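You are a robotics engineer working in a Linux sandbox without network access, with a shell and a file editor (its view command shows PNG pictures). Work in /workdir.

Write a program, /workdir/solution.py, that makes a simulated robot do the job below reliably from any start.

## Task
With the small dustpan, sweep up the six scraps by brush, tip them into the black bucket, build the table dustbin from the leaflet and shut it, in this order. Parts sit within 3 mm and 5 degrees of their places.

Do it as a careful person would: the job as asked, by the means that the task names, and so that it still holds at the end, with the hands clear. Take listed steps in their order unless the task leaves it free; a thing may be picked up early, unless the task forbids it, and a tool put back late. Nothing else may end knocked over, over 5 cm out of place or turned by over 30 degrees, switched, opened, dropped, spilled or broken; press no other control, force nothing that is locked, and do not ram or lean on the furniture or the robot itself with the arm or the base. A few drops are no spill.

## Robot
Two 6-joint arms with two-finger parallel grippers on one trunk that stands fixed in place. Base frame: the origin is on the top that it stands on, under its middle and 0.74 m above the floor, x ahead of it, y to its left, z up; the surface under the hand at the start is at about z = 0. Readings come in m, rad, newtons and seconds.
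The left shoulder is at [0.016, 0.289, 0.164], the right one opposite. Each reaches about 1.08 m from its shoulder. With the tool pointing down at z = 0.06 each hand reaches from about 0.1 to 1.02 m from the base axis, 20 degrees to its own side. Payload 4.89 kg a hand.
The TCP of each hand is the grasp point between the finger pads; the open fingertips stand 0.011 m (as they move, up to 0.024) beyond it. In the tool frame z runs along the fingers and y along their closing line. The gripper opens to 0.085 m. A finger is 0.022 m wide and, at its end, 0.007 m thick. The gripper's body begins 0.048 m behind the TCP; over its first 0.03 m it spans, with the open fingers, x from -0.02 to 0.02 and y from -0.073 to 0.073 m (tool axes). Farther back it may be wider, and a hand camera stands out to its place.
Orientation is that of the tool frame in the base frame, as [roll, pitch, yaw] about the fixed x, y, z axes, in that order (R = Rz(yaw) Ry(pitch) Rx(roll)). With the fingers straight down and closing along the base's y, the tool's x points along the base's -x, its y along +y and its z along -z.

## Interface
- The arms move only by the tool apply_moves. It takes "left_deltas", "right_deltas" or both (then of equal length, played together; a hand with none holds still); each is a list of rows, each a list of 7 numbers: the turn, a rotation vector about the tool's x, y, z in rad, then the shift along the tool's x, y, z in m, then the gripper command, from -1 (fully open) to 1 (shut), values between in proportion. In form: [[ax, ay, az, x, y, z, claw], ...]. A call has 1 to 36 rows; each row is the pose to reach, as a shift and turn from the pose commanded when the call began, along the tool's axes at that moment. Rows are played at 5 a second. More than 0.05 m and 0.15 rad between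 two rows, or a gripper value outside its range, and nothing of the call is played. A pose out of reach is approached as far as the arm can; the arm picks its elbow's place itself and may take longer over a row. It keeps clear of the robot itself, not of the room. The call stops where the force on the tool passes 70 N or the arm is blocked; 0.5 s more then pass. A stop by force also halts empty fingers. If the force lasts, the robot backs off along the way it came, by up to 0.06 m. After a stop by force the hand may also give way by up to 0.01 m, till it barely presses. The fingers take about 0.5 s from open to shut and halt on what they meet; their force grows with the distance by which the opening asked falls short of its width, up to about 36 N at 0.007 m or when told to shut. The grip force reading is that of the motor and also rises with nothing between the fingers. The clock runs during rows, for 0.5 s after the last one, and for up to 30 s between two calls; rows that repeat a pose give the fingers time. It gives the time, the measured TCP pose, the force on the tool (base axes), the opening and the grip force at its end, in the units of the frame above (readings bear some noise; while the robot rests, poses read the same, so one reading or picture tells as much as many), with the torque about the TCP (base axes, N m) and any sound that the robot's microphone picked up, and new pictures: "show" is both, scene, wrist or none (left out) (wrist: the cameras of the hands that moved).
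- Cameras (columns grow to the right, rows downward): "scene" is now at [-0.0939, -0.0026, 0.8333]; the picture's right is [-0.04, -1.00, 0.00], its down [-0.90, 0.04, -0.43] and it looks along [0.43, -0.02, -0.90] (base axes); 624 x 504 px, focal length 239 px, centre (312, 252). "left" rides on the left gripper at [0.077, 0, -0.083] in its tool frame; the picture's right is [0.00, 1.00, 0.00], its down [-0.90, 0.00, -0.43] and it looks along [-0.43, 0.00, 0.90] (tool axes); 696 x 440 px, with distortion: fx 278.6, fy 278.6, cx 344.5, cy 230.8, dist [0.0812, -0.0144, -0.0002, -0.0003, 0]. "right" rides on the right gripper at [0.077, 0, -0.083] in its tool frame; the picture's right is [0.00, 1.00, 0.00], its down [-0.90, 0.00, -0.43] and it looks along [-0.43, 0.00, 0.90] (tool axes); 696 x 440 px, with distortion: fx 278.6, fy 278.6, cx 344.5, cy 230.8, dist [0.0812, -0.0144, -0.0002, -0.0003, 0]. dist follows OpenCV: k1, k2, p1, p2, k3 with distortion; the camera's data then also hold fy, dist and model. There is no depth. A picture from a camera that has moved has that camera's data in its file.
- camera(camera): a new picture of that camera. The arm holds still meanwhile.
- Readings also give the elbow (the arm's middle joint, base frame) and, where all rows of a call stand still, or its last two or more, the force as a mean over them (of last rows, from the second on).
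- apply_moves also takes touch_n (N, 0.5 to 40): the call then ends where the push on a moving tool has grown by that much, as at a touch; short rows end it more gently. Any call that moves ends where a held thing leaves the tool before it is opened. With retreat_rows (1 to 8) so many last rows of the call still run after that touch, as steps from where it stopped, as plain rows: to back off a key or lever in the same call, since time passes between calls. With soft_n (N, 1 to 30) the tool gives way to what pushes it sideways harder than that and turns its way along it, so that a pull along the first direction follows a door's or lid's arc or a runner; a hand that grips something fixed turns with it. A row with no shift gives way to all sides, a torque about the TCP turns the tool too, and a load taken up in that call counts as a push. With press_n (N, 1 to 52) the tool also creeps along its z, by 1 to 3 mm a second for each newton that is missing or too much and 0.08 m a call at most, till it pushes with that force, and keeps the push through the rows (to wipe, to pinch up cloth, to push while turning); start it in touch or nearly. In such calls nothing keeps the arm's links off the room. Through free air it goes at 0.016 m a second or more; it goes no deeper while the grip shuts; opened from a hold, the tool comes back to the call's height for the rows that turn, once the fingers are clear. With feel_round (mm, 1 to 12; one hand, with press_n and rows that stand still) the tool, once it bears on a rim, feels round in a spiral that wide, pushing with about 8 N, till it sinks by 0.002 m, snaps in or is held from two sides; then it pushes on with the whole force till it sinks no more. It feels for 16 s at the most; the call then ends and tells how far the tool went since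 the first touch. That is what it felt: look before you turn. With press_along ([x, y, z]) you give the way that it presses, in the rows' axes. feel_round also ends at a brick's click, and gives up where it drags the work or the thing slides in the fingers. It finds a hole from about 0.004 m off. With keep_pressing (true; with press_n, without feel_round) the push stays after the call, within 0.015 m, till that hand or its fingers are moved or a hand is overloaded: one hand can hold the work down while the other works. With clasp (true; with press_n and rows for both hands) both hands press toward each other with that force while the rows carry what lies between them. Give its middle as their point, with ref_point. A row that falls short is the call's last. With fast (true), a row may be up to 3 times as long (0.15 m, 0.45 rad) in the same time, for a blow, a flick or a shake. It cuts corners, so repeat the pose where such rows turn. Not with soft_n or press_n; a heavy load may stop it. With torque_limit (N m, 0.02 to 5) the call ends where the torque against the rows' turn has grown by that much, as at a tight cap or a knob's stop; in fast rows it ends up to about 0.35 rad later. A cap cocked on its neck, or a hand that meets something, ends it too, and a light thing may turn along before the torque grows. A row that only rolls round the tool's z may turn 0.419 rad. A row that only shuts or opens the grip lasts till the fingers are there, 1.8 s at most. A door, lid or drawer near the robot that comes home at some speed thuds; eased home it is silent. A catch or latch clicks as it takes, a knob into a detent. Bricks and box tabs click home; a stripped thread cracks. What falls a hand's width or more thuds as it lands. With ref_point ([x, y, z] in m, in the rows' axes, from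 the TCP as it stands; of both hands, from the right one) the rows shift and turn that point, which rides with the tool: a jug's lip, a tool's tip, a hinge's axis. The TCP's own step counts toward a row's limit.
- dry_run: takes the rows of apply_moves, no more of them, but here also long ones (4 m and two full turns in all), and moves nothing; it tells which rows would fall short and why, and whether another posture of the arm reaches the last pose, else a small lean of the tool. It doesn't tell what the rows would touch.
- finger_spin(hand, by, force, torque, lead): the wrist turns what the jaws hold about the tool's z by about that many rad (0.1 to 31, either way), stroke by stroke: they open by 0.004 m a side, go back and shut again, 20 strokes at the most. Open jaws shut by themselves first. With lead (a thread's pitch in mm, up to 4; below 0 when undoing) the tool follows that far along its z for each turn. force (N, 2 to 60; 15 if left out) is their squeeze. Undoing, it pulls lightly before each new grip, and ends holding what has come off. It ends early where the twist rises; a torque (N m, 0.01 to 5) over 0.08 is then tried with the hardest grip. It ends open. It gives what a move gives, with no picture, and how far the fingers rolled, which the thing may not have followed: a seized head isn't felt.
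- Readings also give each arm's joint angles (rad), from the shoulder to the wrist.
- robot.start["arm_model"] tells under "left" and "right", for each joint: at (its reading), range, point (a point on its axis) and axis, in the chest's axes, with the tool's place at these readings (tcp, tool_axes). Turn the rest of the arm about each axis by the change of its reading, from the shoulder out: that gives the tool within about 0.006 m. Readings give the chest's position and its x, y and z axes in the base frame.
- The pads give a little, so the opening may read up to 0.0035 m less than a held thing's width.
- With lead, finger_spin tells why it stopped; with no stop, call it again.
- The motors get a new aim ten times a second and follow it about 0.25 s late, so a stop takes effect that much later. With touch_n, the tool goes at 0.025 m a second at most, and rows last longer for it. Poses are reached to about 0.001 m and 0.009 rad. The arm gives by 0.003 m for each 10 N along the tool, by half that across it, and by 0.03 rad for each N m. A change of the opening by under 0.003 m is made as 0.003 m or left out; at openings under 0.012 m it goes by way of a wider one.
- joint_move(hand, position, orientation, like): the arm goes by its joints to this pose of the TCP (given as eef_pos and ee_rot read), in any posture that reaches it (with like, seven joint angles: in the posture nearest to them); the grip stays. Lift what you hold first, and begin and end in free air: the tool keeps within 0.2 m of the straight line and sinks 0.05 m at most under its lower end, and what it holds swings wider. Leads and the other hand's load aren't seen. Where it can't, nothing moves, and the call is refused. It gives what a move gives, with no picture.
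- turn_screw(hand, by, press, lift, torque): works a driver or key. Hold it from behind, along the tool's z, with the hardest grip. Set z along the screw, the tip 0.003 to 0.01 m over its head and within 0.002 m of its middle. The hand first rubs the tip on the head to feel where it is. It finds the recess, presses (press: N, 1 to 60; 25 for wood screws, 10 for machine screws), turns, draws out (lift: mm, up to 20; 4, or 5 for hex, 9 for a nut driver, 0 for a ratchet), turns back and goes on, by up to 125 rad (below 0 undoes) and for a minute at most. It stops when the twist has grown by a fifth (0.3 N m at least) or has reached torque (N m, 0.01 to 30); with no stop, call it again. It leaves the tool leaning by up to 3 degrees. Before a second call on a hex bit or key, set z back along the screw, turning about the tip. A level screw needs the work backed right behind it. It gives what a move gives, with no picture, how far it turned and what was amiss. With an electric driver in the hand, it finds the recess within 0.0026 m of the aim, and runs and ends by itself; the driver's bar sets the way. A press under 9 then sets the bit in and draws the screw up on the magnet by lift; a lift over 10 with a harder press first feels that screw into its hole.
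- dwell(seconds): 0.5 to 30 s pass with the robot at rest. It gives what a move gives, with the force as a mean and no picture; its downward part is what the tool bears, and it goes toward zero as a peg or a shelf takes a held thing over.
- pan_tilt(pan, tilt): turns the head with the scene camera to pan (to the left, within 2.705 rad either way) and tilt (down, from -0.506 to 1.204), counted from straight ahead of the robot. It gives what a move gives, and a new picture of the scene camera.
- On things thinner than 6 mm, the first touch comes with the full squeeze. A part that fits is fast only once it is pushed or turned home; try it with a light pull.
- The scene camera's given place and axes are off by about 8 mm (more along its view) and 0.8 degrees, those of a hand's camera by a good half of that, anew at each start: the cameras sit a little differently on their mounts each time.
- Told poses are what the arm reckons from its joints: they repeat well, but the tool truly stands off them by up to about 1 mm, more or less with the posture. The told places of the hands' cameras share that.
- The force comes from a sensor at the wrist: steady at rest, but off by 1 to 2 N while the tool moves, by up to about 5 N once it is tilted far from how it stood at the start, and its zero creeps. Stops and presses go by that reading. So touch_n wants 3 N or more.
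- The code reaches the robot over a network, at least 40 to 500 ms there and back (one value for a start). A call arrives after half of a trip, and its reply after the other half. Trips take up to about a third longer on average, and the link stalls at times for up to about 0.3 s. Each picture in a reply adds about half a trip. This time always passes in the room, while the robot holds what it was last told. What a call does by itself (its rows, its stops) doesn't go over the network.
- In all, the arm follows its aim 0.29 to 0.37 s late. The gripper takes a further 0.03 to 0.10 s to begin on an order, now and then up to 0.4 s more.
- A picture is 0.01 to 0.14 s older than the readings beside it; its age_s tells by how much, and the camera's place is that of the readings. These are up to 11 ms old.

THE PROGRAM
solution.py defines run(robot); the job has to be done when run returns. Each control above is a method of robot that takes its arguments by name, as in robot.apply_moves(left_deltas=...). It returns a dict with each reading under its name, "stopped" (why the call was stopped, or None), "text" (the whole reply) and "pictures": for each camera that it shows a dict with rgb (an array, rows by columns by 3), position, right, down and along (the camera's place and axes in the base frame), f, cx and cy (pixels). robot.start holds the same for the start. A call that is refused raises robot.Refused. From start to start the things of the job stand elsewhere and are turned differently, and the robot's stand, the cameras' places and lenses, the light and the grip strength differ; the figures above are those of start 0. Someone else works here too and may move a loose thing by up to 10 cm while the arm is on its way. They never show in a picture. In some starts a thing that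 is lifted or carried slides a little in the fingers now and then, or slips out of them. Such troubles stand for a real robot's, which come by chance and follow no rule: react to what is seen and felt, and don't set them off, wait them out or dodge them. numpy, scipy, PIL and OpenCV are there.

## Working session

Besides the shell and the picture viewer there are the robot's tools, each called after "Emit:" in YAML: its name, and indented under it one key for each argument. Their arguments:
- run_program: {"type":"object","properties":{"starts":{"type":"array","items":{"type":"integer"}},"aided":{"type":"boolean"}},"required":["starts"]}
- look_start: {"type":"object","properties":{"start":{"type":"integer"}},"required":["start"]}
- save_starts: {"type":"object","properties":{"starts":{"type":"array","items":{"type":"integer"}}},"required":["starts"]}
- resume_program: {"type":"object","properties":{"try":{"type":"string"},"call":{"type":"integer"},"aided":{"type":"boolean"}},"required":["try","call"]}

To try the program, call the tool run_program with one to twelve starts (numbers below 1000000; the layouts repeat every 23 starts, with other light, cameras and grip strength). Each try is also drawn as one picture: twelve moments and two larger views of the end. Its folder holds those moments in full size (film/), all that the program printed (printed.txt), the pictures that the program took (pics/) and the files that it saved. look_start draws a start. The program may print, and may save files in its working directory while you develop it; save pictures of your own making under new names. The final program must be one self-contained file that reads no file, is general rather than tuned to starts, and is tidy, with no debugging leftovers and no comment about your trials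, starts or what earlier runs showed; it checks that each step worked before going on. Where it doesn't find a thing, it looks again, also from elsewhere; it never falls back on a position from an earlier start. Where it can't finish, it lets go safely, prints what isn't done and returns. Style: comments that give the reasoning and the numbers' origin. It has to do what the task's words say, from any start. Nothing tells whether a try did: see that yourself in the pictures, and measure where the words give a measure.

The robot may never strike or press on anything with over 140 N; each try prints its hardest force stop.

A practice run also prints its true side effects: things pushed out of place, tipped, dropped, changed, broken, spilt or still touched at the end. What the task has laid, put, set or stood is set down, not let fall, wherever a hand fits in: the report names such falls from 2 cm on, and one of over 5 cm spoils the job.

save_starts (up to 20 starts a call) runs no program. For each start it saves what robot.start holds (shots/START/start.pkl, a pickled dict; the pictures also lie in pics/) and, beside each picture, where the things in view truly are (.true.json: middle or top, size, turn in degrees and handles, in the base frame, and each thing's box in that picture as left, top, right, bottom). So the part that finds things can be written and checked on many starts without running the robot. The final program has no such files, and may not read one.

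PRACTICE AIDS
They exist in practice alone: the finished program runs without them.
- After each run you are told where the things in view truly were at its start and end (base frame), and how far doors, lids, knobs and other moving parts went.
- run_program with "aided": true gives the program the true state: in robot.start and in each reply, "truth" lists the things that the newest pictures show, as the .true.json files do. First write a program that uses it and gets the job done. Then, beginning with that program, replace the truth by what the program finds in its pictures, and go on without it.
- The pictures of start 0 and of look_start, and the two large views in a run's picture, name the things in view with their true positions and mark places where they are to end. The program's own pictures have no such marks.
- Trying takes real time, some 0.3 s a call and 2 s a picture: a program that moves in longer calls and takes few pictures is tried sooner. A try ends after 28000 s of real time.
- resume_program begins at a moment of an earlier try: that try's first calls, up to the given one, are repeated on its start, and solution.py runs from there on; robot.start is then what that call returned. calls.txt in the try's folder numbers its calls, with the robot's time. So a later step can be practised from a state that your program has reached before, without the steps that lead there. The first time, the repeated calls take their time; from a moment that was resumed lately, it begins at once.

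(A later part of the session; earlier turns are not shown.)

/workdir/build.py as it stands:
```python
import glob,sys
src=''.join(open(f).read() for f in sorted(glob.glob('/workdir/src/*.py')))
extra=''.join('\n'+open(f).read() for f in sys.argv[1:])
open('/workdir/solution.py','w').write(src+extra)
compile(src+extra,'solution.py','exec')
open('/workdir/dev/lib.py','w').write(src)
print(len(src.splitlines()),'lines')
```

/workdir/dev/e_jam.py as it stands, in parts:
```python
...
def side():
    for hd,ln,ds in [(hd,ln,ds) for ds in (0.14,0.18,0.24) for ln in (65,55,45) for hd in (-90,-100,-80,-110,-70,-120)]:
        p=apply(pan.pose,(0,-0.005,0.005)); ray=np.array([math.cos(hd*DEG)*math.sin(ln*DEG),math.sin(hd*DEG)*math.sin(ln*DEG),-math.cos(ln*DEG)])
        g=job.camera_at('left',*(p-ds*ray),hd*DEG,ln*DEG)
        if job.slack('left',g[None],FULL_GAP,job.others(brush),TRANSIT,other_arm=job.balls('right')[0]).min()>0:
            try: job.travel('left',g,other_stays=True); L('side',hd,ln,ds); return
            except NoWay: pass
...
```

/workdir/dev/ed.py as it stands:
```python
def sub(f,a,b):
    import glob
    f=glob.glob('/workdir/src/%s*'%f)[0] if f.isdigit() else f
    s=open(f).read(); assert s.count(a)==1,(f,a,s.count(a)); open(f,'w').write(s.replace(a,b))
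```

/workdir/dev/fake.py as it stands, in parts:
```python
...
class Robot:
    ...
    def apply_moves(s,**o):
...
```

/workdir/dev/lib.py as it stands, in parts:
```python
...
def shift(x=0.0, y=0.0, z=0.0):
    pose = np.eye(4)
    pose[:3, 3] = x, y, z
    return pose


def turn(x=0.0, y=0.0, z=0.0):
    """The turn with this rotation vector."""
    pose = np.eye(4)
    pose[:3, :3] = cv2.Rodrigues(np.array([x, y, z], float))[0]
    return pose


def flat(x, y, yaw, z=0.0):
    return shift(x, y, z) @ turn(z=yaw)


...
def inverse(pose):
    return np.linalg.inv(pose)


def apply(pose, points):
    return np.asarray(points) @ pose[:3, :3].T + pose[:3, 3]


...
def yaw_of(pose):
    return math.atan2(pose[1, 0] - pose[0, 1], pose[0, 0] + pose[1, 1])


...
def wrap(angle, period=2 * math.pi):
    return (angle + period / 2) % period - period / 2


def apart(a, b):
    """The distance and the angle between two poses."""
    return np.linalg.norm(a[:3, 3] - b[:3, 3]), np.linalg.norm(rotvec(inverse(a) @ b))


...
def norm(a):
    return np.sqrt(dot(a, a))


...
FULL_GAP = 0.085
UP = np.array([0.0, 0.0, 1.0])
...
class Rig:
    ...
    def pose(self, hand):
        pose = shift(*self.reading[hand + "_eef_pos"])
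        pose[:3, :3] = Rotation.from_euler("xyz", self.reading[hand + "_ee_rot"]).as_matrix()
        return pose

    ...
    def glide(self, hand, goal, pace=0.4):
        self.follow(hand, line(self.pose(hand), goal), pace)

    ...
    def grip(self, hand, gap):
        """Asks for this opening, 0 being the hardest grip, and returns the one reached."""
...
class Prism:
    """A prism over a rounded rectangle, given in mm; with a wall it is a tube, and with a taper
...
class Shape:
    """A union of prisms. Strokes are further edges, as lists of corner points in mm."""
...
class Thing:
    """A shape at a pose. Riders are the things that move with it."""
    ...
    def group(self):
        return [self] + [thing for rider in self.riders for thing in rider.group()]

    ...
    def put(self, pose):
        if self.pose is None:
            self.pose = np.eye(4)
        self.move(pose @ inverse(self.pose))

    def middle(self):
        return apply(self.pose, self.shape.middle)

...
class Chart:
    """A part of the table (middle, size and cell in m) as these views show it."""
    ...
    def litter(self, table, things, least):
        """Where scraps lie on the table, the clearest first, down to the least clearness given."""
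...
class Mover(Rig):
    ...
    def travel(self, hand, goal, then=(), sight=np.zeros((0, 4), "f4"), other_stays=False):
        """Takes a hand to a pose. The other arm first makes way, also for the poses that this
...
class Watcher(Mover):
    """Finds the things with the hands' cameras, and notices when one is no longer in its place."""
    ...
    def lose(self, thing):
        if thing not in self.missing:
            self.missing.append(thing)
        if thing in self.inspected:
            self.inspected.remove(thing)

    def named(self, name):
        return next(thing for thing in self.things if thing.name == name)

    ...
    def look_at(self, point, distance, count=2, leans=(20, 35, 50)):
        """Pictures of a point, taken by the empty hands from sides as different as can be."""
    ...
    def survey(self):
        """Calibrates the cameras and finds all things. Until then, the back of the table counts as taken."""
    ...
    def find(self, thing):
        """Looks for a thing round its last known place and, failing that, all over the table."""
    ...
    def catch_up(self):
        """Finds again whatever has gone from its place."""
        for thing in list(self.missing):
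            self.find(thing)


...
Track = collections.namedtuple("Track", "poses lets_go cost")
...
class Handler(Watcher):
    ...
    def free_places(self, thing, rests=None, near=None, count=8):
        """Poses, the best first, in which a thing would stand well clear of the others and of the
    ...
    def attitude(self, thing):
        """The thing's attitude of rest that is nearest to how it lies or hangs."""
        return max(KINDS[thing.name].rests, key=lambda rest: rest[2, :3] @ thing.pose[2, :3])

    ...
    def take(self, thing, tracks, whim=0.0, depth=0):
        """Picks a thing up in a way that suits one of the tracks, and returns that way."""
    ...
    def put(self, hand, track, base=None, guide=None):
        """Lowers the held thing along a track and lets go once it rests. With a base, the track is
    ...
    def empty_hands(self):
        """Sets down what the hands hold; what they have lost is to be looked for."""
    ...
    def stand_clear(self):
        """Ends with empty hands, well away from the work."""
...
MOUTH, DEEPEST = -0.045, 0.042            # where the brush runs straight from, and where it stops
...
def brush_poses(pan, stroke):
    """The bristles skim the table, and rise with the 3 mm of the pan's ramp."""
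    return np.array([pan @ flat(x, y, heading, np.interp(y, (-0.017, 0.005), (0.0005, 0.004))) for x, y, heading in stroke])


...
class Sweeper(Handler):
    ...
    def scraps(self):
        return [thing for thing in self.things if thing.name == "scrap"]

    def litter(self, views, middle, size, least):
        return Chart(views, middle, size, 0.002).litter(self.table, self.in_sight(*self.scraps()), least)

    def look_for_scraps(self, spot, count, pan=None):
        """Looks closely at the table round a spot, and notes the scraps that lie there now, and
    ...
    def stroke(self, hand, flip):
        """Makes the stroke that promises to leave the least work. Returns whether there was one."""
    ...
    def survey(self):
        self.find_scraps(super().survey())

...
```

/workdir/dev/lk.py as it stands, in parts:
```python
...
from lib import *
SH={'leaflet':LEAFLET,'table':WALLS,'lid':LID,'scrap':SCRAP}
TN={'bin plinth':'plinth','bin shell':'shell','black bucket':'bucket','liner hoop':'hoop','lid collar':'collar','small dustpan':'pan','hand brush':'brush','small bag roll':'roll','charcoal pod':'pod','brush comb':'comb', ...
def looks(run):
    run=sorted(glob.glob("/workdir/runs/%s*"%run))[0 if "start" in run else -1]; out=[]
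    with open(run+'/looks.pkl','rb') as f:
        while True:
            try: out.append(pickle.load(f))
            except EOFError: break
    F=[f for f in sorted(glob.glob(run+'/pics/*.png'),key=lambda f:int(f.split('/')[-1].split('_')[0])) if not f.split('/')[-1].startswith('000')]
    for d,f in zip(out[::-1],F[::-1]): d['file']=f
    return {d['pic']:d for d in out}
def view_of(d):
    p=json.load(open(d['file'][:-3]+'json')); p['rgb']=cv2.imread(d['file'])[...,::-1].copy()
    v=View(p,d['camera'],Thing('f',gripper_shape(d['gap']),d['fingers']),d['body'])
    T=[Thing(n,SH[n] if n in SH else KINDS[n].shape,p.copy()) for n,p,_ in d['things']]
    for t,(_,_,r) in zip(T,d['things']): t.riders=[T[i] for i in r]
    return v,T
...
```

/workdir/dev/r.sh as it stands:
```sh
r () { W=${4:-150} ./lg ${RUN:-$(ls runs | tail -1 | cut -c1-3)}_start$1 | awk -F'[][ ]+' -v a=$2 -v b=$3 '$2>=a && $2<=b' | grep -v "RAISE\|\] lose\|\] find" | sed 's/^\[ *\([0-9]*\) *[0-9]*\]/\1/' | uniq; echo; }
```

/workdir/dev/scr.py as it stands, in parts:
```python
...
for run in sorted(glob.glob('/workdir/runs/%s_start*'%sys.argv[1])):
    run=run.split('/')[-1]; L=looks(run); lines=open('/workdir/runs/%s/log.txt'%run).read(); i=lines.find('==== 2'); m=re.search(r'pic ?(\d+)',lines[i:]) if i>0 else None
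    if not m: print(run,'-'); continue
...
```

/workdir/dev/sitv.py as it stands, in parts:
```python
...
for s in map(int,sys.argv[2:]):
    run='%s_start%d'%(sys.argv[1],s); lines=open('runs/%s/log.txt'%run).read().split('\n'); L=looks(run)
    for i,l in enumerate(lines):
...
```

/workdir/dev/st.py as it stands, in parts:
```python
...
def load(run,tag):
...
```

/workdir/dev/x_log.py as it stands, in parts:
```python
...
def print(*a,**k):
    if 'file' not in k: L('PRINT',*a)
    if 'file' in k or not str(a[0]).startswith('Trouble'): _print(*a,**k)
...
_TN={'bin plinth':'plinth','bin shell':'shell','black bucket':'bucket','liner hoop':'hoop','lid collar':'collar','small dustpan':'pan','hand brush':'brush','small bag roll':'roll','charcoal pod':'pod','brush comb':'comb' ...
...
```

```bash
cd /workdir; export OMP_NUM_THREADS=1; python3 - <<'E'
import sys; sys.path.insert(0,'/workdir/dev')
from lk import *
L=looks('055_start9'); last=None
for p in sorted(L):
    c=[np.round(np.array(t['centre'])*1000).astype(int).tolist() for t in L[p]['truth'] if t['name']=='paper crumb']
    if c and c!=last: print(p,c); last=c
E
. dev/r.sh; RUN=055; r 9 100 520 | sed 's/ | T/ T/; s/  */ /g' | cut -c1-125 | grep "pan\|scraps\|tip\|scan\|stroke\|HEARD"
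```

```text
3 [[260, -232, 7]]
13 [[183, -334, 7]]
15 [[260, -232, 7]]
24 [[183, -334, 7]]
27 [[260, -232, 7], [183, -334, 7]]
34 [[260, -232, 7]]
39 [[183, -334, 7]]
40 [[260, -232, 7]]
44 [[65, -170, 7]]
51 [[0, -144, 7]]
68 [[-79, -146, 10]]
78 [[-80, -146, 35]]
79 [[307, 250, 151]]
80 [[359, 173, 10]]
99 [[0, -144, 7]]
102 [[359, 173, 10]]
113 [[0, -144, 7]]
138 [[359, 173, 10]]
140 [[359, 172, 35]]
141 [[206, -74, 183]]
142 [[209, -76, 185]]
143 [[209, -78, 56]]
156 [[210, -78, 56]]
163 [[209, -78, 56]]
166 [[209, -79, 56]]
199 [[210, -78, 56]]
105 bring pan
105 pick pan <right w3 c2.14 at[54. 73. 46.] lean15>
109 fu pan pic24 0.55/311 d[1.2 0.1 0. ] 0.1deg (304.2 -535.9 0.0 y89 t0.0) T [-1. -0. 0.] y89.0 t0
113 fu pan pic25 0.51/208 d[-1.6 -0. 0.1] 0.5deg (302.3 -537.2 0.4 y89 t0.5) T [1. 0. 0.] y89.0 t0
115 hold pan pic26 0.90/151 0.90/151 d[-0. 0.2 0.2] r[ 0.2 0.1 -0.1] (302.0 -536.8 25.1 y89 t0.7) T [ 1. -0. 1.] y89.0 t0
121 hold pan pic27 0.73/151 0.73/151 d[ 0.2 -0.2 0.3] r[ 0.3 0. -0.1] (107.2 -216.1 25.3 y60 t0.0) T [ 1. -1. 1.] y60.0 t0
127 fu pan pic28 0.57/330 d[ 0.9 -0.2 0. ] 0.1deg (108.3 -217.2 -0.0 y60 t0.0) T [ 1. -1. 0.] y60.0 t0
157 fu pan pic34 0.54/875 d[ 1.3 -0.3 0. ] 0.2deg (109.6 -217.3 -0.0 y60 t0.0) T [-0. -1. 0.] y60.0 t0
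157 scraps pic 34 [(-65, -120), (-12, -67), (63, -139), (28, -198), (0, -133), (-34, -178)]
171 stroke True
186 fu pan pic38 0.54/852 d[-0.8 0.6 0. ] 0.0deg (108.9 -216.7 -0.0 y60 t0.0) T [ 1. -1. 0.] y60.0 t0
186 scraps pic 38 [(-65, -120), (62, -138), (-43, -75)]
202 stroke True
217 fu pan pic42 0.54/869 d[-0.1 -0.1 0. ] 0.1deg (108.7 -216.8 -0.0 y60 t0.0) T [ 1. -1. 0.] y60.0 t0
217 scraps pic 42 [(62, -139)]
231 stroke True
246 fu pan pic46 NOT 0.13/839 d[0. 0. 0.] 0.0deg (108.7 -216.8 -0.0 y60 t0.0) T [-64. 24. 0.] y70.0 t0
258 locate pan 0.55 (50.6 -179.0 0.0 y70 t0.0) T [-0. -1. 0.] y70.0 t0
258 scraps pic 49 [(16, -15)]
272 stroke True
288 fu pan pic53 NOT 0.16/987 d[0. 0. 0.] 0.0deg (50.6 -179.0 0.0 y70 t0.0) T [-66. 14. 0.] y78.0 t0
302 locate pan 0.55 (-12.9 -153.2 0.0 y78 t0.0) T [ 1. -0. 0.] y78.0 t0
302 scraps pic 56 []
315 scan
365 fu pan pic70 0.56/984 d[-0.4 0.3 0. ] 0.3deg (-13.5 -153.4 0.0 y78 t0.0) T [ 1. -0. 0.] y78.0 t0
365 pan blots pic 70 [0.71, 0.39, 0.31, 0.25, 0.12, 0.11, 0.08]
365 tip 0.0
387 pick pan <right w3 c2.64 at[-54. 82. 45.] lean42>
392 fu pan pic76 0.60/274 d[-0.7 -0.5 0. ] 0.4deg (-14.1 -153.3 0.0 y78 t0.0) T [2. 0. 0.] y78.0 t0
396 fu pan pic77 0.57/189 d[ 0. -0.3 -0.6] 1.1deg (-14.0 -153.1 1.1 y78 t1.0) T [1. 0. 1.] y79.0 t0
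398 hold pan pic78 0.89/154 0.91/154 d[-0.3 0.2 -0. ] r[-0. -0.1 -0.2] (-14.4 -152.8 26.1 y79 t1.0) T [2. 0. 1.] y79.0 t0
407 hold pan pic79 0.49/154 0.87/154 SLID d[-3.5 -0.2 5.6] r[0.2 1.6 0.1] (355.1 196.8 152.4 y38 t9.8) T [ 1. -1. 1.] y38.0 t
408 HEARD thud, thud
410 put_back pan
419 bring pan
435 locate pan 0.47 (406.8 443.4 0.0 y128 t0.0) T [ 1. -0. 0.] y128.0 t0
435 pick pan <right w3 c2.70 at[-54. 76. 46.] lean0>
444 fu pan pic83 0.55/301 d[ 0.4 -1.1 0. ] 0.1deg (407.3 442.2 0.0 y128 t0.0) T [0. 1. 0.] y128.0 t0
448 fu pan pic84 0.53/199 d[ 0.1 -0.2 -0.3] 0.6deg (407.8 441.8 0.6 y128 t0.6) T [0. 1. 0.] y128.0 t0
450 hold pan pic85 0.90/157 0.90/157 d[0.2 0.3 0.3] r[-0.2 0.1 0. ] (407.8 441.3 24.9 y128 t0.7) T [0. 1. 0.] y128.0 t0
476 locate pan 0.45 (406.6 443.8 0.0 y128 t0.0) T [ 1. -1. 0.] y128.0 t0
476 pick pan <right w3 c2.75 at[-54. 76. 46.] lean0>
485 fu pan pic89 0.59/347 d[ 0. -0.6 0. ] 0.1deg (406.7 443.0 -0.0 y128 t0.0) T [1. 0. 0.] y128.0 t0
489 fu pan pic90 0.53/210 d[-2.3 -1.7 0.1] 1.3deg (404.2 441.7 1.8 y128 t1.2) T [3. 2. 0.] y128.0 t0
491 hold pan pic91 0.82/176 0.82/176 d[-0. -0. -0.1] r[-0. 0.2 -0.1] (404.2 442.2 26.2 y128 t1.0) T [3. 3. 0.] y128.0 t0
497 hold pan pic92 0.71/176 0.71/176 d[-0. 0.2 0.1] r[ 0.2 0.2 -0.1] (304.4 -536.3 25.1 y100 t0.4) T [ 4. 0. -0.] y100.0 t1
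503 fu pan pic93 0.58/320 d[2.8 0.4 0. ] 0.4deg (306.9 -534.8 0.0 y101 t0.0) T [ 1. -0. 0.] y101.0 t0
516 fu pan pic96 0.56/1009 d[ 0.5 -0.1 0. ] 0.2deg (307.4 -535.3 0.0 y101 t0.0) T [1. 0. 0.] y101.0 t0
516 pan blots pic 96 [0.2, 0.19, 0.17, 0.17, 0.17, 0.16, 0.15]
516 scan
```

```bash
cd /workdir; export OMP_NUM_THREADS=1; python3 - <<'E'
import sys; sys.path.insert(0,'/workdir/dev')
from ed import sub
sub('54',' & (self.grid[..., 0] > 0.01)','')
E
python3 build.py; cat > dev/litv.py <<'E'
import sys,re; sys.path.insert(0,'/workdir/dev')
from lk import *
for s in map(int,sys.argv[2:]):
    run='%s_start%d'%(sys.argv[1],s); txt=open('runs/%s/log.txt'%run).read(); L=looks(run); sets=[(range(1,13),13)]
    i=txt.find('==== 2')
    if i>0:
        j=txt.rfind('] scan',0,i); p=int(re.findall(r'pic ?(\d+)',txt[:j])[-1]); sets.append((range(p+1,p+9),p+8))
    for ps,k in sets:
        views=[view_of(L[p])[0] for p in ps]; T=view_of(L[k])[1]; tb=T[0]; O=[t for t in T[1:] if t.name!='scrap']
        ch=Chart(views,tb.pose[:2,3],(0.78,1.28),0.002); f=ch.litter(tb,O,0.55)
        print(s,k,'table x0 %.3f'%(tb.pose[0,3]-0.4),len(f),[np.round(x[:2],2).tolist() for x in f if x[0]<0.1 or k>13])
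E
(python3 dev/litv.py 055 0 1 2 7 5 > /tmp/a.txt & python3 dev/litv.py 055 6 8 9 10 11 > /tmp/b.txt; wait); cat /tmp/a.txt /tmp/b.txt
```

```text
2606 linesTraceback (most recent call last):
  File "/workdir/dev/litv.py", line 9, in <module>
    views=[view_of(L[p])[0] for p in ps]; T=view_of(L[k])[1]; tb=T[0]; O=[t for t in T[1:] if t.name!='scrap']
           ~~~~~~~^^^^^^
  File "/workdir/dev/lk.py", line 17, in view_of
    T=[Thing(n,SH[n] if n in SH else KINDS[n].shape,p.copy()) for n,p,_ in d['things']]
                                     ~~~~~^^^
KeyError: 'unseen'
Traceback (most recent call last):
  File "/workdir/dev/litv.py", line 9, in <module>
    views=[view_of(L[p])[0] for p in ps]; T=view_of(L[k])[1]; tb=T[0]; O=[t for t in T[1:] if t.name!='scrap']
           ~~~~~~~^^^^^^
  File "/workdir/dev/lk.py", line 17, in view_of
    T=[Thing(n,SH[n] if n in SH else KINDS[n].shape,p.copy()) for n,p,_ in d['things']]
                                     ~~~~~^^^
KeyError: 'unseen'
```

```bash
cd /workdir; export OMP_NUM_THREADS=1; sed -i "s/^SH={'leaflet'/SH={'unseen':SCRAP,'leaflet'/" dev/lk.py; python3 - <<'E'
s=open('/workdir/dev/lk.py').read()
s=s.replace("    return {d['pic']:d for d in out}","""    if glob.glob(run+'/snap1.pkl'):
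        e=pickle.load(open(run+'/snap1.pkl','rb'))['mount_error']
        for d in out:
            if d['things'][0][0]=='unseen': d['camera']=d['camera']@e[d['hand']]
    return {d['pic']:d for d in out}""")
open('/workdir/dev/lk.py','w').write(s)
E
(python3 dev/litv.py 055 0 1 2 7 5 > /tmp/a.txt & python3 dev/litv.py 055 6 8 9 10 11 > /tmp/b.txt; wait); cat /tmp/a.txt /tmp/b.txt
```

```text
0 13 table x0 -0.094 6 []
0 74 table x0 -0.094 0 []
1 13 table x0 -0.094 7 []
1 81 table x0 -0.094 0 []
2 13 table x0 -0.094 6 []
2 92 table x0 -0.094 0 []
7 13 table x0 -0.094 6 []
7 87 table x0 -0.094 0 []
5 13 table x0 -0.094 6 []
6 13 table x0 -0.091 6 []
6 80 table x0 -0.091 0 []
8 13 table x0 -0.091 6 []
8 94 table x0 -0.091 0 []
9 13 table x0 -0.094 6 []
9 104 table x0 -0.094 1 [[0.0, -0.14]]
10 13 table x0 -0.091 6 []
10 106 table x0 -0.091 1 [[0.13, 0.06]]
11 13 table x0 -0.091 6 []
```

```bash
cd /workdir; export OMP_NUM_THREADS=1; python3 - <<'E'
import sys; sys.path.insert(0,'/workdir/dev')
from ed import sub
sub('70','''            self.look_for_scraps(apply(pan.pose, (0, -0.08, 0)), 3, pan)
            if not self.scraps() or not self.stroke(way.hand, flip):
''','''            before = pan.pose.copy()
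            self.look_for_scraps(apply(pan.pose, (0, -0.08, 0)), 3, pan)
            # A scrap that has jammed against the lip, and shoved the pan, would do so again from the same side.
            if not self.scraps() or apart(before, pan.pose)[0] > 0.025 or not self.stroke(way.hand, flip):
''')
sub('70','''                keys = np.concatenate(keys + [brush_poses(pose, [(0, DEEPEST, 0)])])
''','''                # A stroke may shove the pan by 0.07 m, and should not take it toward the robot then.
                cost += 8 * max(0.12 - apply(pose, (0, 0.07, 0))[0], 0)
                cost += 0.5 * (self.tips_due and abs(wrap(heading - yaw_of(pan.pose))) < 0.5)
                keys = np.concatenate(keys + [brush_poses(pose, [(0, DEEPEST, 0)])])
''')
E
cat > dev/e_drop.py <<'E'
# lifts things as for the bin and lets them slip out under way
Watcher.survey(job)
rng=np.random.default_rng(int(job.named('shell').pose[0,3]*1e6))
for name,z in cfg['drops']:
    t=job.named(name)
    try:
        job.catch_up()
        places=job.free_places(t,near=np.array([0.3,0,0]),count=2)
        trs=[Track([shift(z=z)@p],False,0) for p in places[:12]]
        way=job.take(t,trs); h=way.hand
        goal=way.track.poses[0]@inverse(job.hold[h]); u=rng.normal(size=2); u=0.06*u/norm(u)
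        job.travel(h,shift(*-u)@goal,then=[shift(*u)@goal])
        w=rng.uniform(-0.06,0.06); st=job.pose(h)
        ps=np.array([shift(*(u*0.35*k))@shift(*st[:3,3])@turn(z=w*k)@shift(*-st[:3,3])@st for k in range(1,7)])
        rows=job.rows(h,inverse(st)@ps); rows[2:,6]=1-2*(way.grasp.width+0.004)/FULL_GAP
        job.reading=job.robot.apply_moves(**{h+'_deltas':rows.tolist()}); job.claw[h]=rows[-1,6]; job.load[h]=None
        job.grip(h,FULL_GAP); job.glide(h,shift(z=0.08)@job.pose(h))
        t.put(flat(*t.middle()[:2],yaw_of(t.pose))@job.attitude(t)); t.put(shift(z=0)@t.pose)
        job.lose(t); mid=t.middle().copy()
        vs=job.look_at(mid*(1,1,0)+0.02*UP,0.33,4,(15,30,45))
        c=[x for x in _S['truth'] if _TN.get(x['name'])==name or (name=='collar' and 'lid' in x['name'])]
        L('LANDED',name,z,'pic',_S['pics'],'from',np.round(mid*1000),[(x['name'],np.round(np.array(x['centre'])*1000).tolist(),x['yaw'],x['tilt']) for x in c])
        job.missing.remove(t); t.loose=False
        if c:
            for g in t.group(): job.things.remove(g)
            job.things.append(Thing('scrap',Shape([Prism(2000*t.shape.radius,2000*t.shape.radius,0,140 if name in('collar','bucket','shell') else 40,corner=900*t.shape.radius)]),shift(*c[0]['centre'][:2])))
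    except (Trouble,Stuck) as e:
        L('FAILED',name,e); job.empty_hands()
job.stand_clear()
E
echo '{"exp":"/workdir/dev/e_drop.py","drops":[["collar",0.17],["bucket",0.16],["hoop",0.17]]}' > dev/cfg.json; python3 build.py dev/x_log.py
```

```text
2611 lines
```

Emit:
run_program:
  starts: [12,13,14,16,17,18,19,20]
  aided: true

```text
start 12: the program ran to its end; ended at 254 s after 152 calls; force stops 0; side effects: none; picture: runs/056_start12/film.png
truly, at the start (base frame, m): small dustpan middle [0.246, -0.449, 0.02], turned -47.0 degrees; black bucket middle [0.326, 0.351, 0.057], turned 54.0 degrees; bin plinth middle [0.196, -0.045, 0.011], turned -35.0 degrees; small bag roll middle [0.467, -0.085, 0.013], turned -40.0 degrees; small bag roll middle [0.329, -0.08, 0.013], turned -173.0 degrees; charcoal pod middle [0.355, -0.22, 0.012], turned 0.0 degrees; liner hoop middle [0.418, 0.037, 0.006], turned -163.0 degrees; bin shell middle [0.202, 0.167, 0.069], turned -21.0 degrees; lid collar middle [0.528, 0.307, 0.018], turned 177.0 degrees; brush comb middle [0.479, -0.281, 0.011], turned 8.0 degrees; brush hook middle [0.43, -0.178, 0.012], turned -128.0 degrees; label clip middle [0.512, -0.338, 0.009], turned 103.0 degrees; table bin lid middle [0.525, 0.237, 0.085], turned to 96.0 degrees (shut 0.0, open 96.0); leaflet middle [0.62, -0.031, 0.133], turned -92.0 degrees; hand brush middle [0.435, -0.342, 0.042], turned -10.0 degrees; bristles middle [0.434, -0.35, 0.015], turned to -0.0 degrees (shut -45.0, open 45.0)
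truly, at the end (base frame, m): small dustpan middle [0.246, -0.449, 0.02], turned -47.0 degrees; black bucket middle [0.27, 0.266, 0.047], turned -16.0 degrees; bin plinth middle [0.196, -0.045, 0.011], turned -35.0 degrees; small bag roll middle [0.467, -0.085, 0.013], turned -40.0 degrees; small bag roll middle [0.329, -0.08, 0.013], turned -173.0 degrees; charcoal pod middle [0.355, -0.22, 0.012], turned 0.0 degrees; liner hoop middle [0.418, 0.037, 0.006], turned -163.0 degrees; bin shell middle [0.2, 0.16, 0.069], turned -25.0 degrees; lid collar middle [0.528, 0.306, 0.018], turned 176.0 degrees; brush comb middle [0.479, -0.281, 0.011], turned 8.0 degrees; brush hook middle [0.43, -0.178, 0.012], turned -128.0 degrees; label clip middle [0.512, -0.338, 0.009], turned 103.0 degrees; table bin lid middle [0.523, 0.236, 0.085], turned to 96.0 degrees (shut 0.0, open 96.0); hand brush middle [0.435, -0.342, 0.042], turned -10.0 degrees; bristles middle [0.434, -0.35, 0.015], turned to -0.0 degrees (shut -45.0, open 45.0); bristles middle [0.436, -0.334, 0.015], turned to -0.0 degrees (shut -45.0, open 45.0)
truly, parts that move: table bin lid turns from 0 (shut) to 96 (open) degrees: 96 at the start, 96 to 96 on the way, 96 at the end; bristles turns from -45 (shut) to 45 (open) degrees: -0 at the start, -0 to -0 on the way, -0 at the end; bristles turns from -45 (shut) to 45 (open) degrees: -0 at the start, -0 to -0 on the way, -0 at the end; bristles turns from -45 (shut) to 45 (open) degrees: -0 at the start, -0 to -0 on the way, -0 at the end

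start 13: the program ran to its end; ended at 205 s after 112 calls; force stops 0; side effects: none; picture: runs/056_start13/film.png
truly, at the start (base frame, m): small dustpan middle [0.1, -0.243, 0.02], turned -71.0 degrees; black bucket middle [0.26, 0.531, 0.057], turned 34.0 degrees; bin plinth middle [0.208, 0.097, 0.011], turned 25.0 degrees; small bag roll middle [0.463, 0.029, 0.013], turned -77.0 degrees; small bag roll middle [0.293, -0.013, 0.013], turned -98.0 degrees; charcoal pod middle [0.375, -0.051, 0.012], turned 22.0 degrees; liner hoop middle [0.388, 0.182, 0.006], turned -128.0 degrees; bin shell middle [0.217, 0.304, 0.069], turned 0.0 degrees; lid collar middle [0.469, 0.459, 0.018], turned -162.0 degrees; brush comb middle [0.441, -0.084, 0.011], turned -45.0 degrees; brush hook middle [0.296, -0.202, 0.012], turned 13.0 degrees; label clip middle [0.393, -0.146, 0.009], turned 32.0 degrees; table bin lid middle [0.49, 0.392, 0.085], turned to 96.0 degrees (shut 0.0, open 96.0); leaflet middle [0.622, 0.121, 0.133], turned -88.0 degrees; hand brush middle [0.435, -0.192, 0.042], turned -10.0 degrees; bristles middle [0.436, -0.184, 0.015], turned to -0.0 degrees (shut -45.0, open 45.0)
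truly, at the end (base frame, m): small dustpan middle [0.1, -0.243, 0.02], turned -71.0 degrees; black bucket middle [0.26, 0.531, 0.057], turned 34.0 degrees; bin plinth middle [0.208, 0.097, 0.011], turned 25.0 degrees; small bag roll middle [0.463, 0.029, 0.013], turned -77.0 degrees; small bag roll middle [0.293, -0.013, 0.013], turned -98.0 degrees; charcoal pod middle [0.375, -0.051, 0.012], turned 22.0 degrees; liner hoop middle [0.388, 0.182, 0.006], turned -128.0 degrees; bin shell middle [0.217, 0.304, 0.069], turned 0.0 degrees; lid collar middle [0.305, -0.375, 0.018], turned -143.0 degrees; brush comb middle [0.441, -0.084, 0.011], turned -45.0 degrees; brush hook middle [0.296, -0.202, 0.012], turned 13.0 degrees; label clip middle [0.393, -0.146, 0.009], turned 32.0 degrees; hand brush middle [0.435, -0.192, 0.042], turned -10.0 degrees; table bin lid middle [0.347, -0.431, 0.085], turned to 96.0 degrees (shut 0.0, open 96.0); bristles middle [0.433, -0.201, 0.015], turned to -0.0 degrees (shut -45.0, open 45.0); torn wrapper corner middle [0.303, -0.128, 0.006], turned 62.0 degrees
truly, parts that move: table bin lid turns from 0 (shut) to 96 (open) degrees: 96 at the start, 96 to 96 on the way, 96 at the end; bristles turns from -45 (shut) to 45 (open) degrees: -0 at the start, -0 to -0 on the way, -0 at the end; bristles turns from -45 (shut) to 45 (open) degrees: -0 at the start, -0 to -0 on the way, -0 at the end; bristles turns from -45 (shut) to 45 (open) degrees: -0 at the start, -0 to -0 on the way, -0 at the end

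start 14: the program ran to its end; ended at 203 s after 105 calls; force stops 0; side effects: none; picture: runs/056_start14/film.png
truly, at the start (base frame, m): small dustpan middle [0.217, -0.376, 0.02], turned 30.0 degrees; black bucket middle [0.264, 0.378, 0.057], turned 74.0 degrees; bin plinth middle [0.176, -0.037, 0.011], turned 170.0 degrees; small bag roll middle [0.428, -0.009, 0.013], turned 153.0 degrees; small bag roll middle [0.176, -0.166, 0.013], turned 13.0 degrees; charcoal pod middle [0.352, 0.01, 0.012], turned -120.0 degrees; liner hoop middle [0.395, 0.136, 0.006], turned -167.0 degrees; bin shell middle [0.186, 0.144, 0.069], turned -70.0 degrees; lid collar middle [0.505, 0.417, 0.018], turned -156.0 degrees; brush comb middle [0.423, -0.084, 0.011], turned 176.0 degrees; brush hook middle [0.35, -0.344, 0.012], turned 42.0 degrees; label clip middle [0.437, -0.241, 0.009], turned 3.0 degrees; hand brush middle [0.435, -0.292, 0.042], turned -10.0 degrees; leaflet middle [0.614, 0.018, 0.133], turned -90.0 degrees; bristles middle [0.436, -0.284, 0.015], turned to -0.0 degrees (shut -45.0, open 45.0); table bin lid middle [0.533, 0.353, 0.085], turned to 96.0 degrees (shut 0.0, open 96.0)
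truly, at the end (base frame, m): small dustpan middle [0.217, -0.376, 0.02], turned 30.0 degrees; black bucket middle [0.264, 0.378, 0.057], turned 74.0 degrees; bin plinth middle [0.176, -0.037, 0.011], turned 170.0 degrees; small bag roll middle [0.428, -0.009, 0.013], turned 153.0 degrees; small bag roll middle [0.176, -0.166, 0.013], turned 13.0 degrees; charcoal pod middle [0.352, 0.01, 0.012], turned -120.0 degrees; liner hoop middle [0.395, 0.136, 0.006], turned -167.0 degrees; bin shell middle [0.186, 0.144, 0.069], turned -70.0 degrees; lid collar middle [0.45, 0.387, 0.018], turned -148.0 degrees; brush comb middle [0.423, -0.084, 0.011], turned 176.0 degrees; brush hook middle [0.35, -0.344, 0.012], turned 42.0 degrees; label clip middle [0.437, -0.241, 0.009], turned 3.0 degrees; table bin lid middle [0.487, 0.328, 0.085], turned to 96.0 degrees (shut 0.0, open 96.0); hand brush middle [0.435, -0.292, 0.042], turned -10.0 degrees; bristles middle [0.433, -0.301, 0.015], turned to -0.0 degrees (shut -45.0, open 45.0); bristles middle [0.436, -0.284, 0.015], turned to -0.0 degrees (shut -45.0, open 45.0)
truly, parts that move: bristles turns from -45 (shut) to 45 (open) degrees: -0 at the start, -0 to -0 on the way, -0 at the end; table bin lid turns from 0 (shut) to 96 (open) degrees: 96 at the start, 96 to 96 on the way, 96 at the end; bristles turns from -45 (shut) to 45 (open) degrees: -0 at the start, -0 to -0 on the way, -0 at the end; bristles turns from -45 (shut) to 45 (open) degrees: -0 at the start, -0 to -0 on the way, -0 at the end

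start 16: the program ran to its end; ended at 176 s after 91 calls; force stops 0; side effects: none; picture: runs/056_start16/film.png
truly, at the start (base frame, m): small dustpan middle [0.296, -0.53, 0.02], turned 83.0 degrees; black bucket middle [0.194, 0.294, 0.057], turned -175.0 degrees; bin plinth middle [0.181, -0.103, 0.011], turned -91.0 degrees; small bag roll middle [0.397, -0.105, 0.013], turned -78.0 degrees; small bag roll middle [0.342, 0.016, 0.013], turned -171.0 degrees; charcoal pod middle [0.469, -0.245, 0.012], turned 140.0 degrees; liner hoop middle [0.434, 0.044, 0.006], turned -90.0 degrees; bin shell middle [0.158, 0.087, 0.069], turned 126.0 degrees; lid collar middle [0.493, 0.286, 0.018], turned -93.0 degrees; brush comb middle [0.292, -0.163, 0.011], turned -38.0 degrees; brush hook middle [0.342, -0.384, 0.012], turned 3.0 degrees; label clip middle [0.391, -0.175, 0.009], turned -140.0 degrees; leaflet middle [0.614, -0.082, 0.133], turned -90.0 degrees; hand brush middle [0.435, -0.392, 0.042], turned -10.0 degrees; bristles middle [0.436, -0.384, 0.015], turned to -0.0 degrees (shut -45.0, open 45.0); table bin lid middle [0.563, 0.282, 0.085], turned to 96.0 degrees (shut 0.0, open 96.0)
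truly, at the end (base frame, m): small dustpan middle [0.296, -0.53, 0.02], turned 83.0 degrees; black bucket middle [0.213, 0.298, 0.057], turned -176.0 degrees; bin plinth middle [0.181, -0.103, 0.011], turned -91.0 degrees; small bag roll middle [0.397, -0.105, 0.013], turned -78.0 degrees; small bag roll middle [0.342, 0.016, 0.013], turned -171.0 degrees; charcoal pod middle [0.469, -0.245, 0.012], turned 140.0 degrees; liner hoop middle [0.434, 0.044, 0.006], turned -90.0 degrees; bin shell middle [0.158, 0.087, 0.069], turned 126.0 degrees; lid collar middle [0.378, 0.308, 0.018], turned -64.0 degrees; brush comb middle [0.292, -0.163, 0.011], turned -38.0 degrees; brush hook middle [0.342, -0.384, 0.012], turned 3.0 degrees; label clip middle [0.391, -0.175, 0.009], turned -140.0 degrees; table bin lid middle [0.441, 0.339, 0.085], turned to 96.0 degrees (shut 0.0, open 96.0); hand brush middle [0.435, -0.392, 0.042], turned -10.0 degrees; bristles middle [0.436, -0.384, 0.015], turned to -0.0 degrees (shut -45.0, open 45.0); torn wrapper corner middle [0.286, -0.321, 0.006], turned 84.0 degrees
truly, parts that move: bristles turns from -45 (shut) to 45 (open) degrees: -0 at the start, -0 to -0 on the way, -0 at the end; table bin lid turns from 0 (shut) to 96 (open) degrees: 96 at the start, 96 to 96 on the way, 96 at the end; bristles turns from -45 (shut) to 45 (open) degrees: -0 at the start, -0 to -0 on the way, -0 at the end; bristles turns from -45 (shut) to 45 (open) degrees: -0 at the start, -0 to -0 on the way, -0 at the end

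start 17: the program ran to its end; ended at 217 s after 126 calls; force stops 0; side effects: none; picture: runs/056_start17/film.png
truly, at the start (base frame, m): small dustpan middle [0.191, -0.244, 0.02], turned -92.0 degrees; black bucket middle [0.309, 0.504, 0.057], turned -98.0 degrees; bin plinth middle [0.159, 0.069, 0.011], turned 72.0 degrees; small bag roll middle [0.567, -0.152, 0.013], turned 3.0 degrees; small bag roll middle [0.428, -0.049, 0.013], turned -155.0 degrees; charcoal pod middle [0.456, 0.025, 0.012], turned -125.0 degrees; liner hoop middle [0.432, 0.227, 0.006], turned -105.0 degrees; bin shell middle [0.222, 0.31, 0.069], turned -57.0 degrees; lid collar middle [0.483, 0.457, 0.018], turned 180.0 degrees; brush comb middle [0.42, 0.342, 0.011], turned 108.0 degrees; brush hook middle [0.352, -0.189, 0.012], turned -156.0 degrees; label clip middle [0.345, -0.295, 0.009], turned 163.0 degrees; table bin lid middle [0.483, 0.387, 0.085], turned to 96.0 degrees (shut 0.0, open 96.0); leaflet middle [0.614, 0.118, 0.133], turned -90.0 degrees; hand brush middle [0.435, -0.192, 0.042], turned -10.0 degrees; bristles middle [0.436, -0.184, 0.015], turned to -0.0 degrees (shut -45.0, open 45.0)
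truly, at the end (base frame, m): small dustpan middle [0.191, -0.244, 0.02], turned -92.0 degrees; black bucket middle [0.278, 0.593, 0.057], turned -53.0 degrees; bin plinth middle [0.159, 0.069, 0.011], turned 72.0 degrees; small bag roll middle [0.567, -0.152, 0.013], turned 3.0 degrees; small bag roll middle [0.428, -0.049, 0.013], turned -155.0 degrees; charcoal pod middle [0.456, 0.025, 0.012], turned -125.0 degrees; liner hoop middle [0.432, 0.227, 0.006], turned -105.0 degrees; bin shell middle [0.222, 0.31, 0.069], turned -57.0 degrees; lid collar middle [0.248, -0.091, 0.018], turned 150.0 degrees; brush hook middle [0.352, -0.189, 0.012], turned -156.0 degrees; label clip middle [0.345, -0.295, 0.009], turned 163.0 degrees; table bin lid middle [0.212, -0.151, 0.085], turned to 96.0 degrees (shut 0.0, open 96.0); toffee wrapper middle [0.224, -0.059, 0.006], turned -159.0 degrees; paper crumb middle [0.236, -0.072, 0.006], turned -50.0 degrees; milk sweet wrapper middle [0.289, -0.08, 0.007], turned -83.0 degrees; torn wrapper corner middle [0.354, -0.116, 0.006], turned 76.0 degrees
truly, parts that move: table bin lid turns from 0 (shut) to 96 (open) degrees: 96 at the start, 96 to 96 on the way, 96 at the end; bristles turns from -45 (shut) to 45 (open) degrees: -0 at the start, -0 to -0 on the way, -0 at the end; bristles turns from -45 (shut) to 45 (open) degrees: -0 at the start, -0 to -0 on the way, -0 at the end; bristles turns from -45 (shut) to 45 (open) degrees: -0 at the start, -0 to -0 on the way, -0 at the end

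start 18: the program ran to its end; ended at 423 s after 217 calls; force stops 0; side effects: none; picture: runs/056_start18/film.png
truly, at the start (base frame, m): small dustpan middle [0.216, -0.377, 0.02], turned -179.0 degrees; black bucket middle [0.265, 0.426, 0.057], turned 47.0 degrees; bin plinth middle [0.273, 0.018, 0.011], turned -91.0 degrees; small bag roll middle [0.384, -0.142, 0.013], turned 133.0 degrees; small bag roll middle [0.372, -0.061, 0.013], turned -15.0 degrees; charcoal pod middle [0.311, 0.117, 0.012], turned -103.0 degrees; liner hoop middle [0.423, 0.199, 0.006], turned -19.0 degrees; bin shell middle [0.221, 0.204, 0.069], turned -175.0 degrees; lid collar middle [0.522, 0.491, 0.018], turned 168.0 degrees; brush comb middle [0.459, -0.154, 0.011], turned -110.0 degrees; brush hook middle [0.434, -0.064, 0.012], turned -5.0 degrees; label clip middle [0.11, -0.048, 0.009], turned 58.0 degrees; table bin lid middle [0.507, 0.423, 0.085], turned to 96.0 degrees (shut 0.0, open 96.0); hand brush middle [0.435, -0.242, 0.042], turned -10.0 degrees; leaflet middle [0.614, 0.03, 0.133], turned -90.0 degrees
truly, at the end (base frame, m): small dustpan middle [0.216, -0.377, 0.02], turned -179.0 degrees; black bucket middle [0.136, 0.017, 0.047], turned -126.0 degrees; bin plinth middle [0.273, 0.018, 0.011], turned -92.0 degrees; small bag roll middle [0.384, -0.142, 0.013], turned 133.0 degrees; small bag roll middle [0.372, -0.061, 0.013], turned -15.0 degrees; charcoal pod middle [0.311, 0.117, 0.012], turned -103.0 degrees; liner hoop middle [0.423, 0.198, 0.006], turned -19.0 degrees; bin shell middle [0.142, 0.172, 0.069], turned 141.0 degrees; lid collar middle [0.522, 0.491, 0.018], turned 168.0 degrees; brush comb middle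 [0.459, -0.154, 0.011], turned -110.0 degrees; brush hook middle [0.434, -0.064, 0.012], turned -5.0 degrees; leaflet middle [0.614, 0.03, 0.133], turned -90.0 degrees; table bin lid middle [0.507, 0.423, 0.085], turned to 96.0 degrees (shut 0.0, open 96.0); paper crumb middle [0.306, -0.127, 0.007], turned 29.0 degrees; torn wrapper corner middle [0.327, -0.193, 0.006], turned 82.0 degrees; milk sweet wrapper middle [0.264, -0.173, 0.007], turned -76.0 degrees
truly, parts that move: table bin lid turns from 0 (shut) to 96 (open) degrees: 96 at the start, 96 to 96 on the way, 96 at the end; bristles turns from -45 (shut) to 45 (open) degrees: -0 at the start, -0 to -0 on the way, -0 at the end; bristles turns from -45 (shut) to 45 (open) degrees: -0 at the start, -0 to -0 on the way, -0 at the end; bristles turns from -45 (shut) to 45 (open) degrees: -0 at the start, -0 to -0 on the way, -0 at the end

start 19: the program ran to its end; ended at 195 s after 103 calls; force stops 0; side effects: none; picture: runs/056_start19/film.png
truly, at the start (base frame, m): small dustpan middle [0.275, -0.367, 0.02], turned -180.0 degrees; black bucket middle [0.272, 0.344, 0.057], turned 51.0 degrees; bin plinth middle [0.149, -0.033, 0.011], turned 159.0 degrees; small bag roll middle [0.165, -0.237, 0.013], turned -75.0 degrees; small bag roll middle [0.285, -0.029, 0.013], turned -100.0 degrees; charcoal pod middle [0.385, -0.083, 0.012], turned 170.0 degrees; liner hoop middle [0.337, 0.118, 0.006], turned 12.0 degrees; bin shell middle [0.104, 0.148, 0.069], turned -150.0 degrees; lid collar middle [0.48, 0.391, 0.018], turned 112.0 degrees; brush comb middle [0.415, -0.33, 0.011], turned 59.0 degrees; brush hook middle [0.446, -0.198, 0.012], turned -20.0 degrees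; label clip middle [0.054, -0.235, 0.009], turned 128.0 degrees; leaflet middle [0.603, -0.016, 0.133], turned -85.0 degrees; hand brush middle [0.435, -0.292, 0.042], turned -10.0 degrees; bristles middle [0.436, -0.284, 0.015], turned to -0.0 degrees (shut -45.0, open 45.0); table bin lid middle [0.415, 0.365, 0.085], turned to 96.0 degrees (shut 0.0, open 96.0)
truly, at the end (base frame, m): small dustpan middle [0.275, -0.368, 0.02], turned -179.0 degrees; black bucket middle [0.272, 0.344, 0.057], turned 51.0 degrees; bin plinth middle [0.149, -0.033, 0.011], turned 159.0 degrees; small bag roll middle [0.165, -0.237, 0.013], turned -75.0 degrees; small bag roll middle [0.285, -0.029, 0.013], turned -100.0 degrees; charcoal pod middle [0.385, -0.083, 0.012], turned 170.0 degrees; liner hoop middle [0.337, 0.118, 0.006], turned 12.0 degrees; bin shell middle [0.104, 0.148, 0.069], turned -150.0 degrees; lid collar middle [0.28, -0.218, 0.02], turned 107.0 degrees; brush comb middle [0.415, -0.33, 0.011], turned 59.0 degrees; brush hook middle [0.446, -0.198, 0.012], turned -20.0 degrees; label clip middle [0.054, -0.235, 0.009], turned 128.0 degrees; table bin lid middle [0.213, -0.237, 0.086], turned to 96.0 degrees (shut 0.0, open 96.0); paper crumb middle [0.375, -0.103, 0.007], turned 30.0 degrees; milk sweet wrapper middle [0.29, -0.167, 0.007], turned -74.0 degrees; toffee wrapper middle [0.276, -0.221, 0.005], turned 151.0 degrees
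truly, parts that move: bristles turns from -45 (shut) to 45 (open) degrees: -0 at the start, -0 to -0 on the way, -0 at the end; table bin lid turns from 0 (shut) to 96 (open) degrees: 96 at the start, 96 to 96 on the way, 96 at the end; bristles turns from -45 (shut) to 45 (open) degrees: -0 at the start, -0 to -0 on the way, -0 at the end; bristles turns from -45 (shut) to 45 (open) degrees: -0 at the start, -0 to -0 on the way, -0 at the end

start 20: the program ran to its end; ended at 176 s after 94 calls; force stops 0; side effects: none; picture: runs/056_start20/film.png
truly, at the start (base frame, m): small dustpan middle [0.368, -0.563, 0.02], turned 105.0 degrees; black bucket middle [0.233, 0.25, 0.057], turned 173.0 degrees; bin plinth middle [0.22, -0.13, 0.011], turned 111.0 degrees; small bag roll middle [0.355, -0.097, 0.013], turned 117.0 degrees; small bag roll middle [0.23, -0.002, 0.013], turned 61.0 degrees; charcoal pod middle [0.314, -0.013, 0.012], turned 131.0 degrees; liner hoop middle [0.445, 0.068, 0.006], turned -88.0 degrees; bin shell middle [0.214, 0.117, 0.069], turned -2.0 degrees; lid collar middle [0.491, 0.302, 0.018], turned 41.0 degrees; brush comb middle [0.459, -0.166, 0.011], turned -168.0 degrees; brush hook middle [0.321, -0.403, 0.012], turned 84.0 degrees; label clip middle [0.473, -0.344, 0.009], turned -171.0 degrees; hand brush middle [0.435, -0.392, 0.042], turned -10.0 degrees; bristles middle [0.434, -0.4, 0.015], turned to -0.0 degrees (shut -45.0, open 45.0); bristles middle [0.436, -0.384, 0.015], turned to -0.0 degrees (shut -45.0, open 45.0); leaflet middle [0.614, -0.082, 0.133], turned -90.0 degrees
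truly, at the end (base frame, m): small dustpan middle [0.368, -0.563, 0.02], turned 105.0 degrees; black bucket middle [0.233, 0.25, 0.057], turned 173.0 degrees; bin plinth middle [0.22, -0.13, 0.011], turned 111.0 degrees; small bag roll middle [0.355, -0.097, 0.013], turned 117.0 degrees; small bag roll middle [0.23, -0.002, 0.013], turned 61.0 degrees; charcoal pod middle [0.314, -0.013, 0.012], turned 131.0 degrees; liner hoop middle [0.445, 0.068, 0.006], turned -88.0 degrees; bin shell middle [0.214, 0.117, 0.069], turned -2.0 degrees; lid collar middle [0.431, 0.33, 0.018], turned -56.0 degrees; brush comb middle [0.459, -0.166, 0.011], turned -168.0 degrees; brush hook middle [0.321, -0.403, 0.012], turned 84.0 degrees; label clip middle [0.473, -0.344, 0.009], turned -171.0 degrees; table bin lid middle [0.489, 0.369, 0.085], turned to 96.0 degrees (shut 0.0, open 96.0); hand brush middle [0.435, -0.392, 0.042], turned -10.0 degrees; bristles middle [0.436, -0.384, 0.015], turned to -0.0 degrees (shut -45.0, open 45.0); foil crumb middle [0.372, -0.347, 0.005], turned -8.0 degrees
truly, parts that move: bristles turns from -45 (shut) to 45 (open) degrees: -0 at the start, -0 to -0 on the way, -0 at the end; bristles turns from -45 (shut) to 45 (open) degrees: -0 at the start, -0 to -0 on the way, -0 at the end; table bin lid turns from 0 (shut) to 96 (open) degrees: 96 at the start, 96 to 96 on the way, 96 at the end; bristles turns from -45 (shut) to 45 (open) degrees: -0 at the start, -0 to -0 on the way, -0 at the end
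```

```bash
cd /workdir; grep "LANDED\|FAILED\|Error\|pick" runs/056_start*/log.txt | sed 's/runs.056_start//; s/.log.txt:\[[ 0-9]*\]//' | cut -c1-200
```

```text
12 pick collar <left w15 c0.58 at[ 24. -52.  35.] lean0>
12 FAILED collar the left hand finds no way to [0.48 0.43 0.2 ]
12 pick bucket <left w3 c0.18 at[ -0. -48. 120.] lean3>
12 LANDED bucket 0.16 pic 25 from [255. 364.  57.] [('black bucket', [270.0, 266.0, 47.0], -16.0, 88)]
12 pick hoop <right w4 c0.57 at[ -0. -52.  29.] lean0>
12 FAILED hoop the right hand finds no way to [ 0.24 -0.23  0.2 ]
13 pick collar <right w15 c1.32 at[ 61. -23.  34.] lean15>
13/log.txt:KeyError: 'yaw'
14 pick collar <left w15 c0.48 at[ 24. -52.  35.] lean0>
14/log.txt:KeyError: 'yaw'
16 pick collar <left w15 c0.45 at[-24. -52.  35.] lean0>
16/log.txt:KeyError: 'yaw'
17   pick bucket <right w3 c2.93 at[ -5.  48. 119.] lean45>
17 pick collar <right w15 c2.00 at[ 61. -22.  39.] lean15>
17/log.txt:KeyError: 'yaw'
18   pick shell <left w7 c0.16 at[  0.  55. 138.] lean0>
18 FAILED collar no hand can take the collar as it is needed
18  pick bucket <right w3 c1.54 at[ -0. -48. 120.] lean3>
18  pick bucket <left w3 c0.96 at[ -0. -48. 120.] lean3>
18 pick bucket <left w3 c0.39 at[ -0. -48. 120.] lean3>
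18 LANDED bucket 0.16 pic 38 from [ 269. -115.   57.] [('black bucket', [136.0, 17.0, 47.0], -126.0, 88)]
18 pick hoop <left w4 c0.50 at[ -0. -52.  29.] lean0>
18 FAILED hoop the left hand finds no way to [0.29 0.3  0.2 ]
19 pick collar <right w15 c1.59 at[-62. -23.  34.] lean15>
19/log.txt:KeyError: 'yaw'
20 pick collar <left w15 c0.53 at[-24. -52.  35.] lean0>
20/log.txt:KeyError: 'yaw'
```

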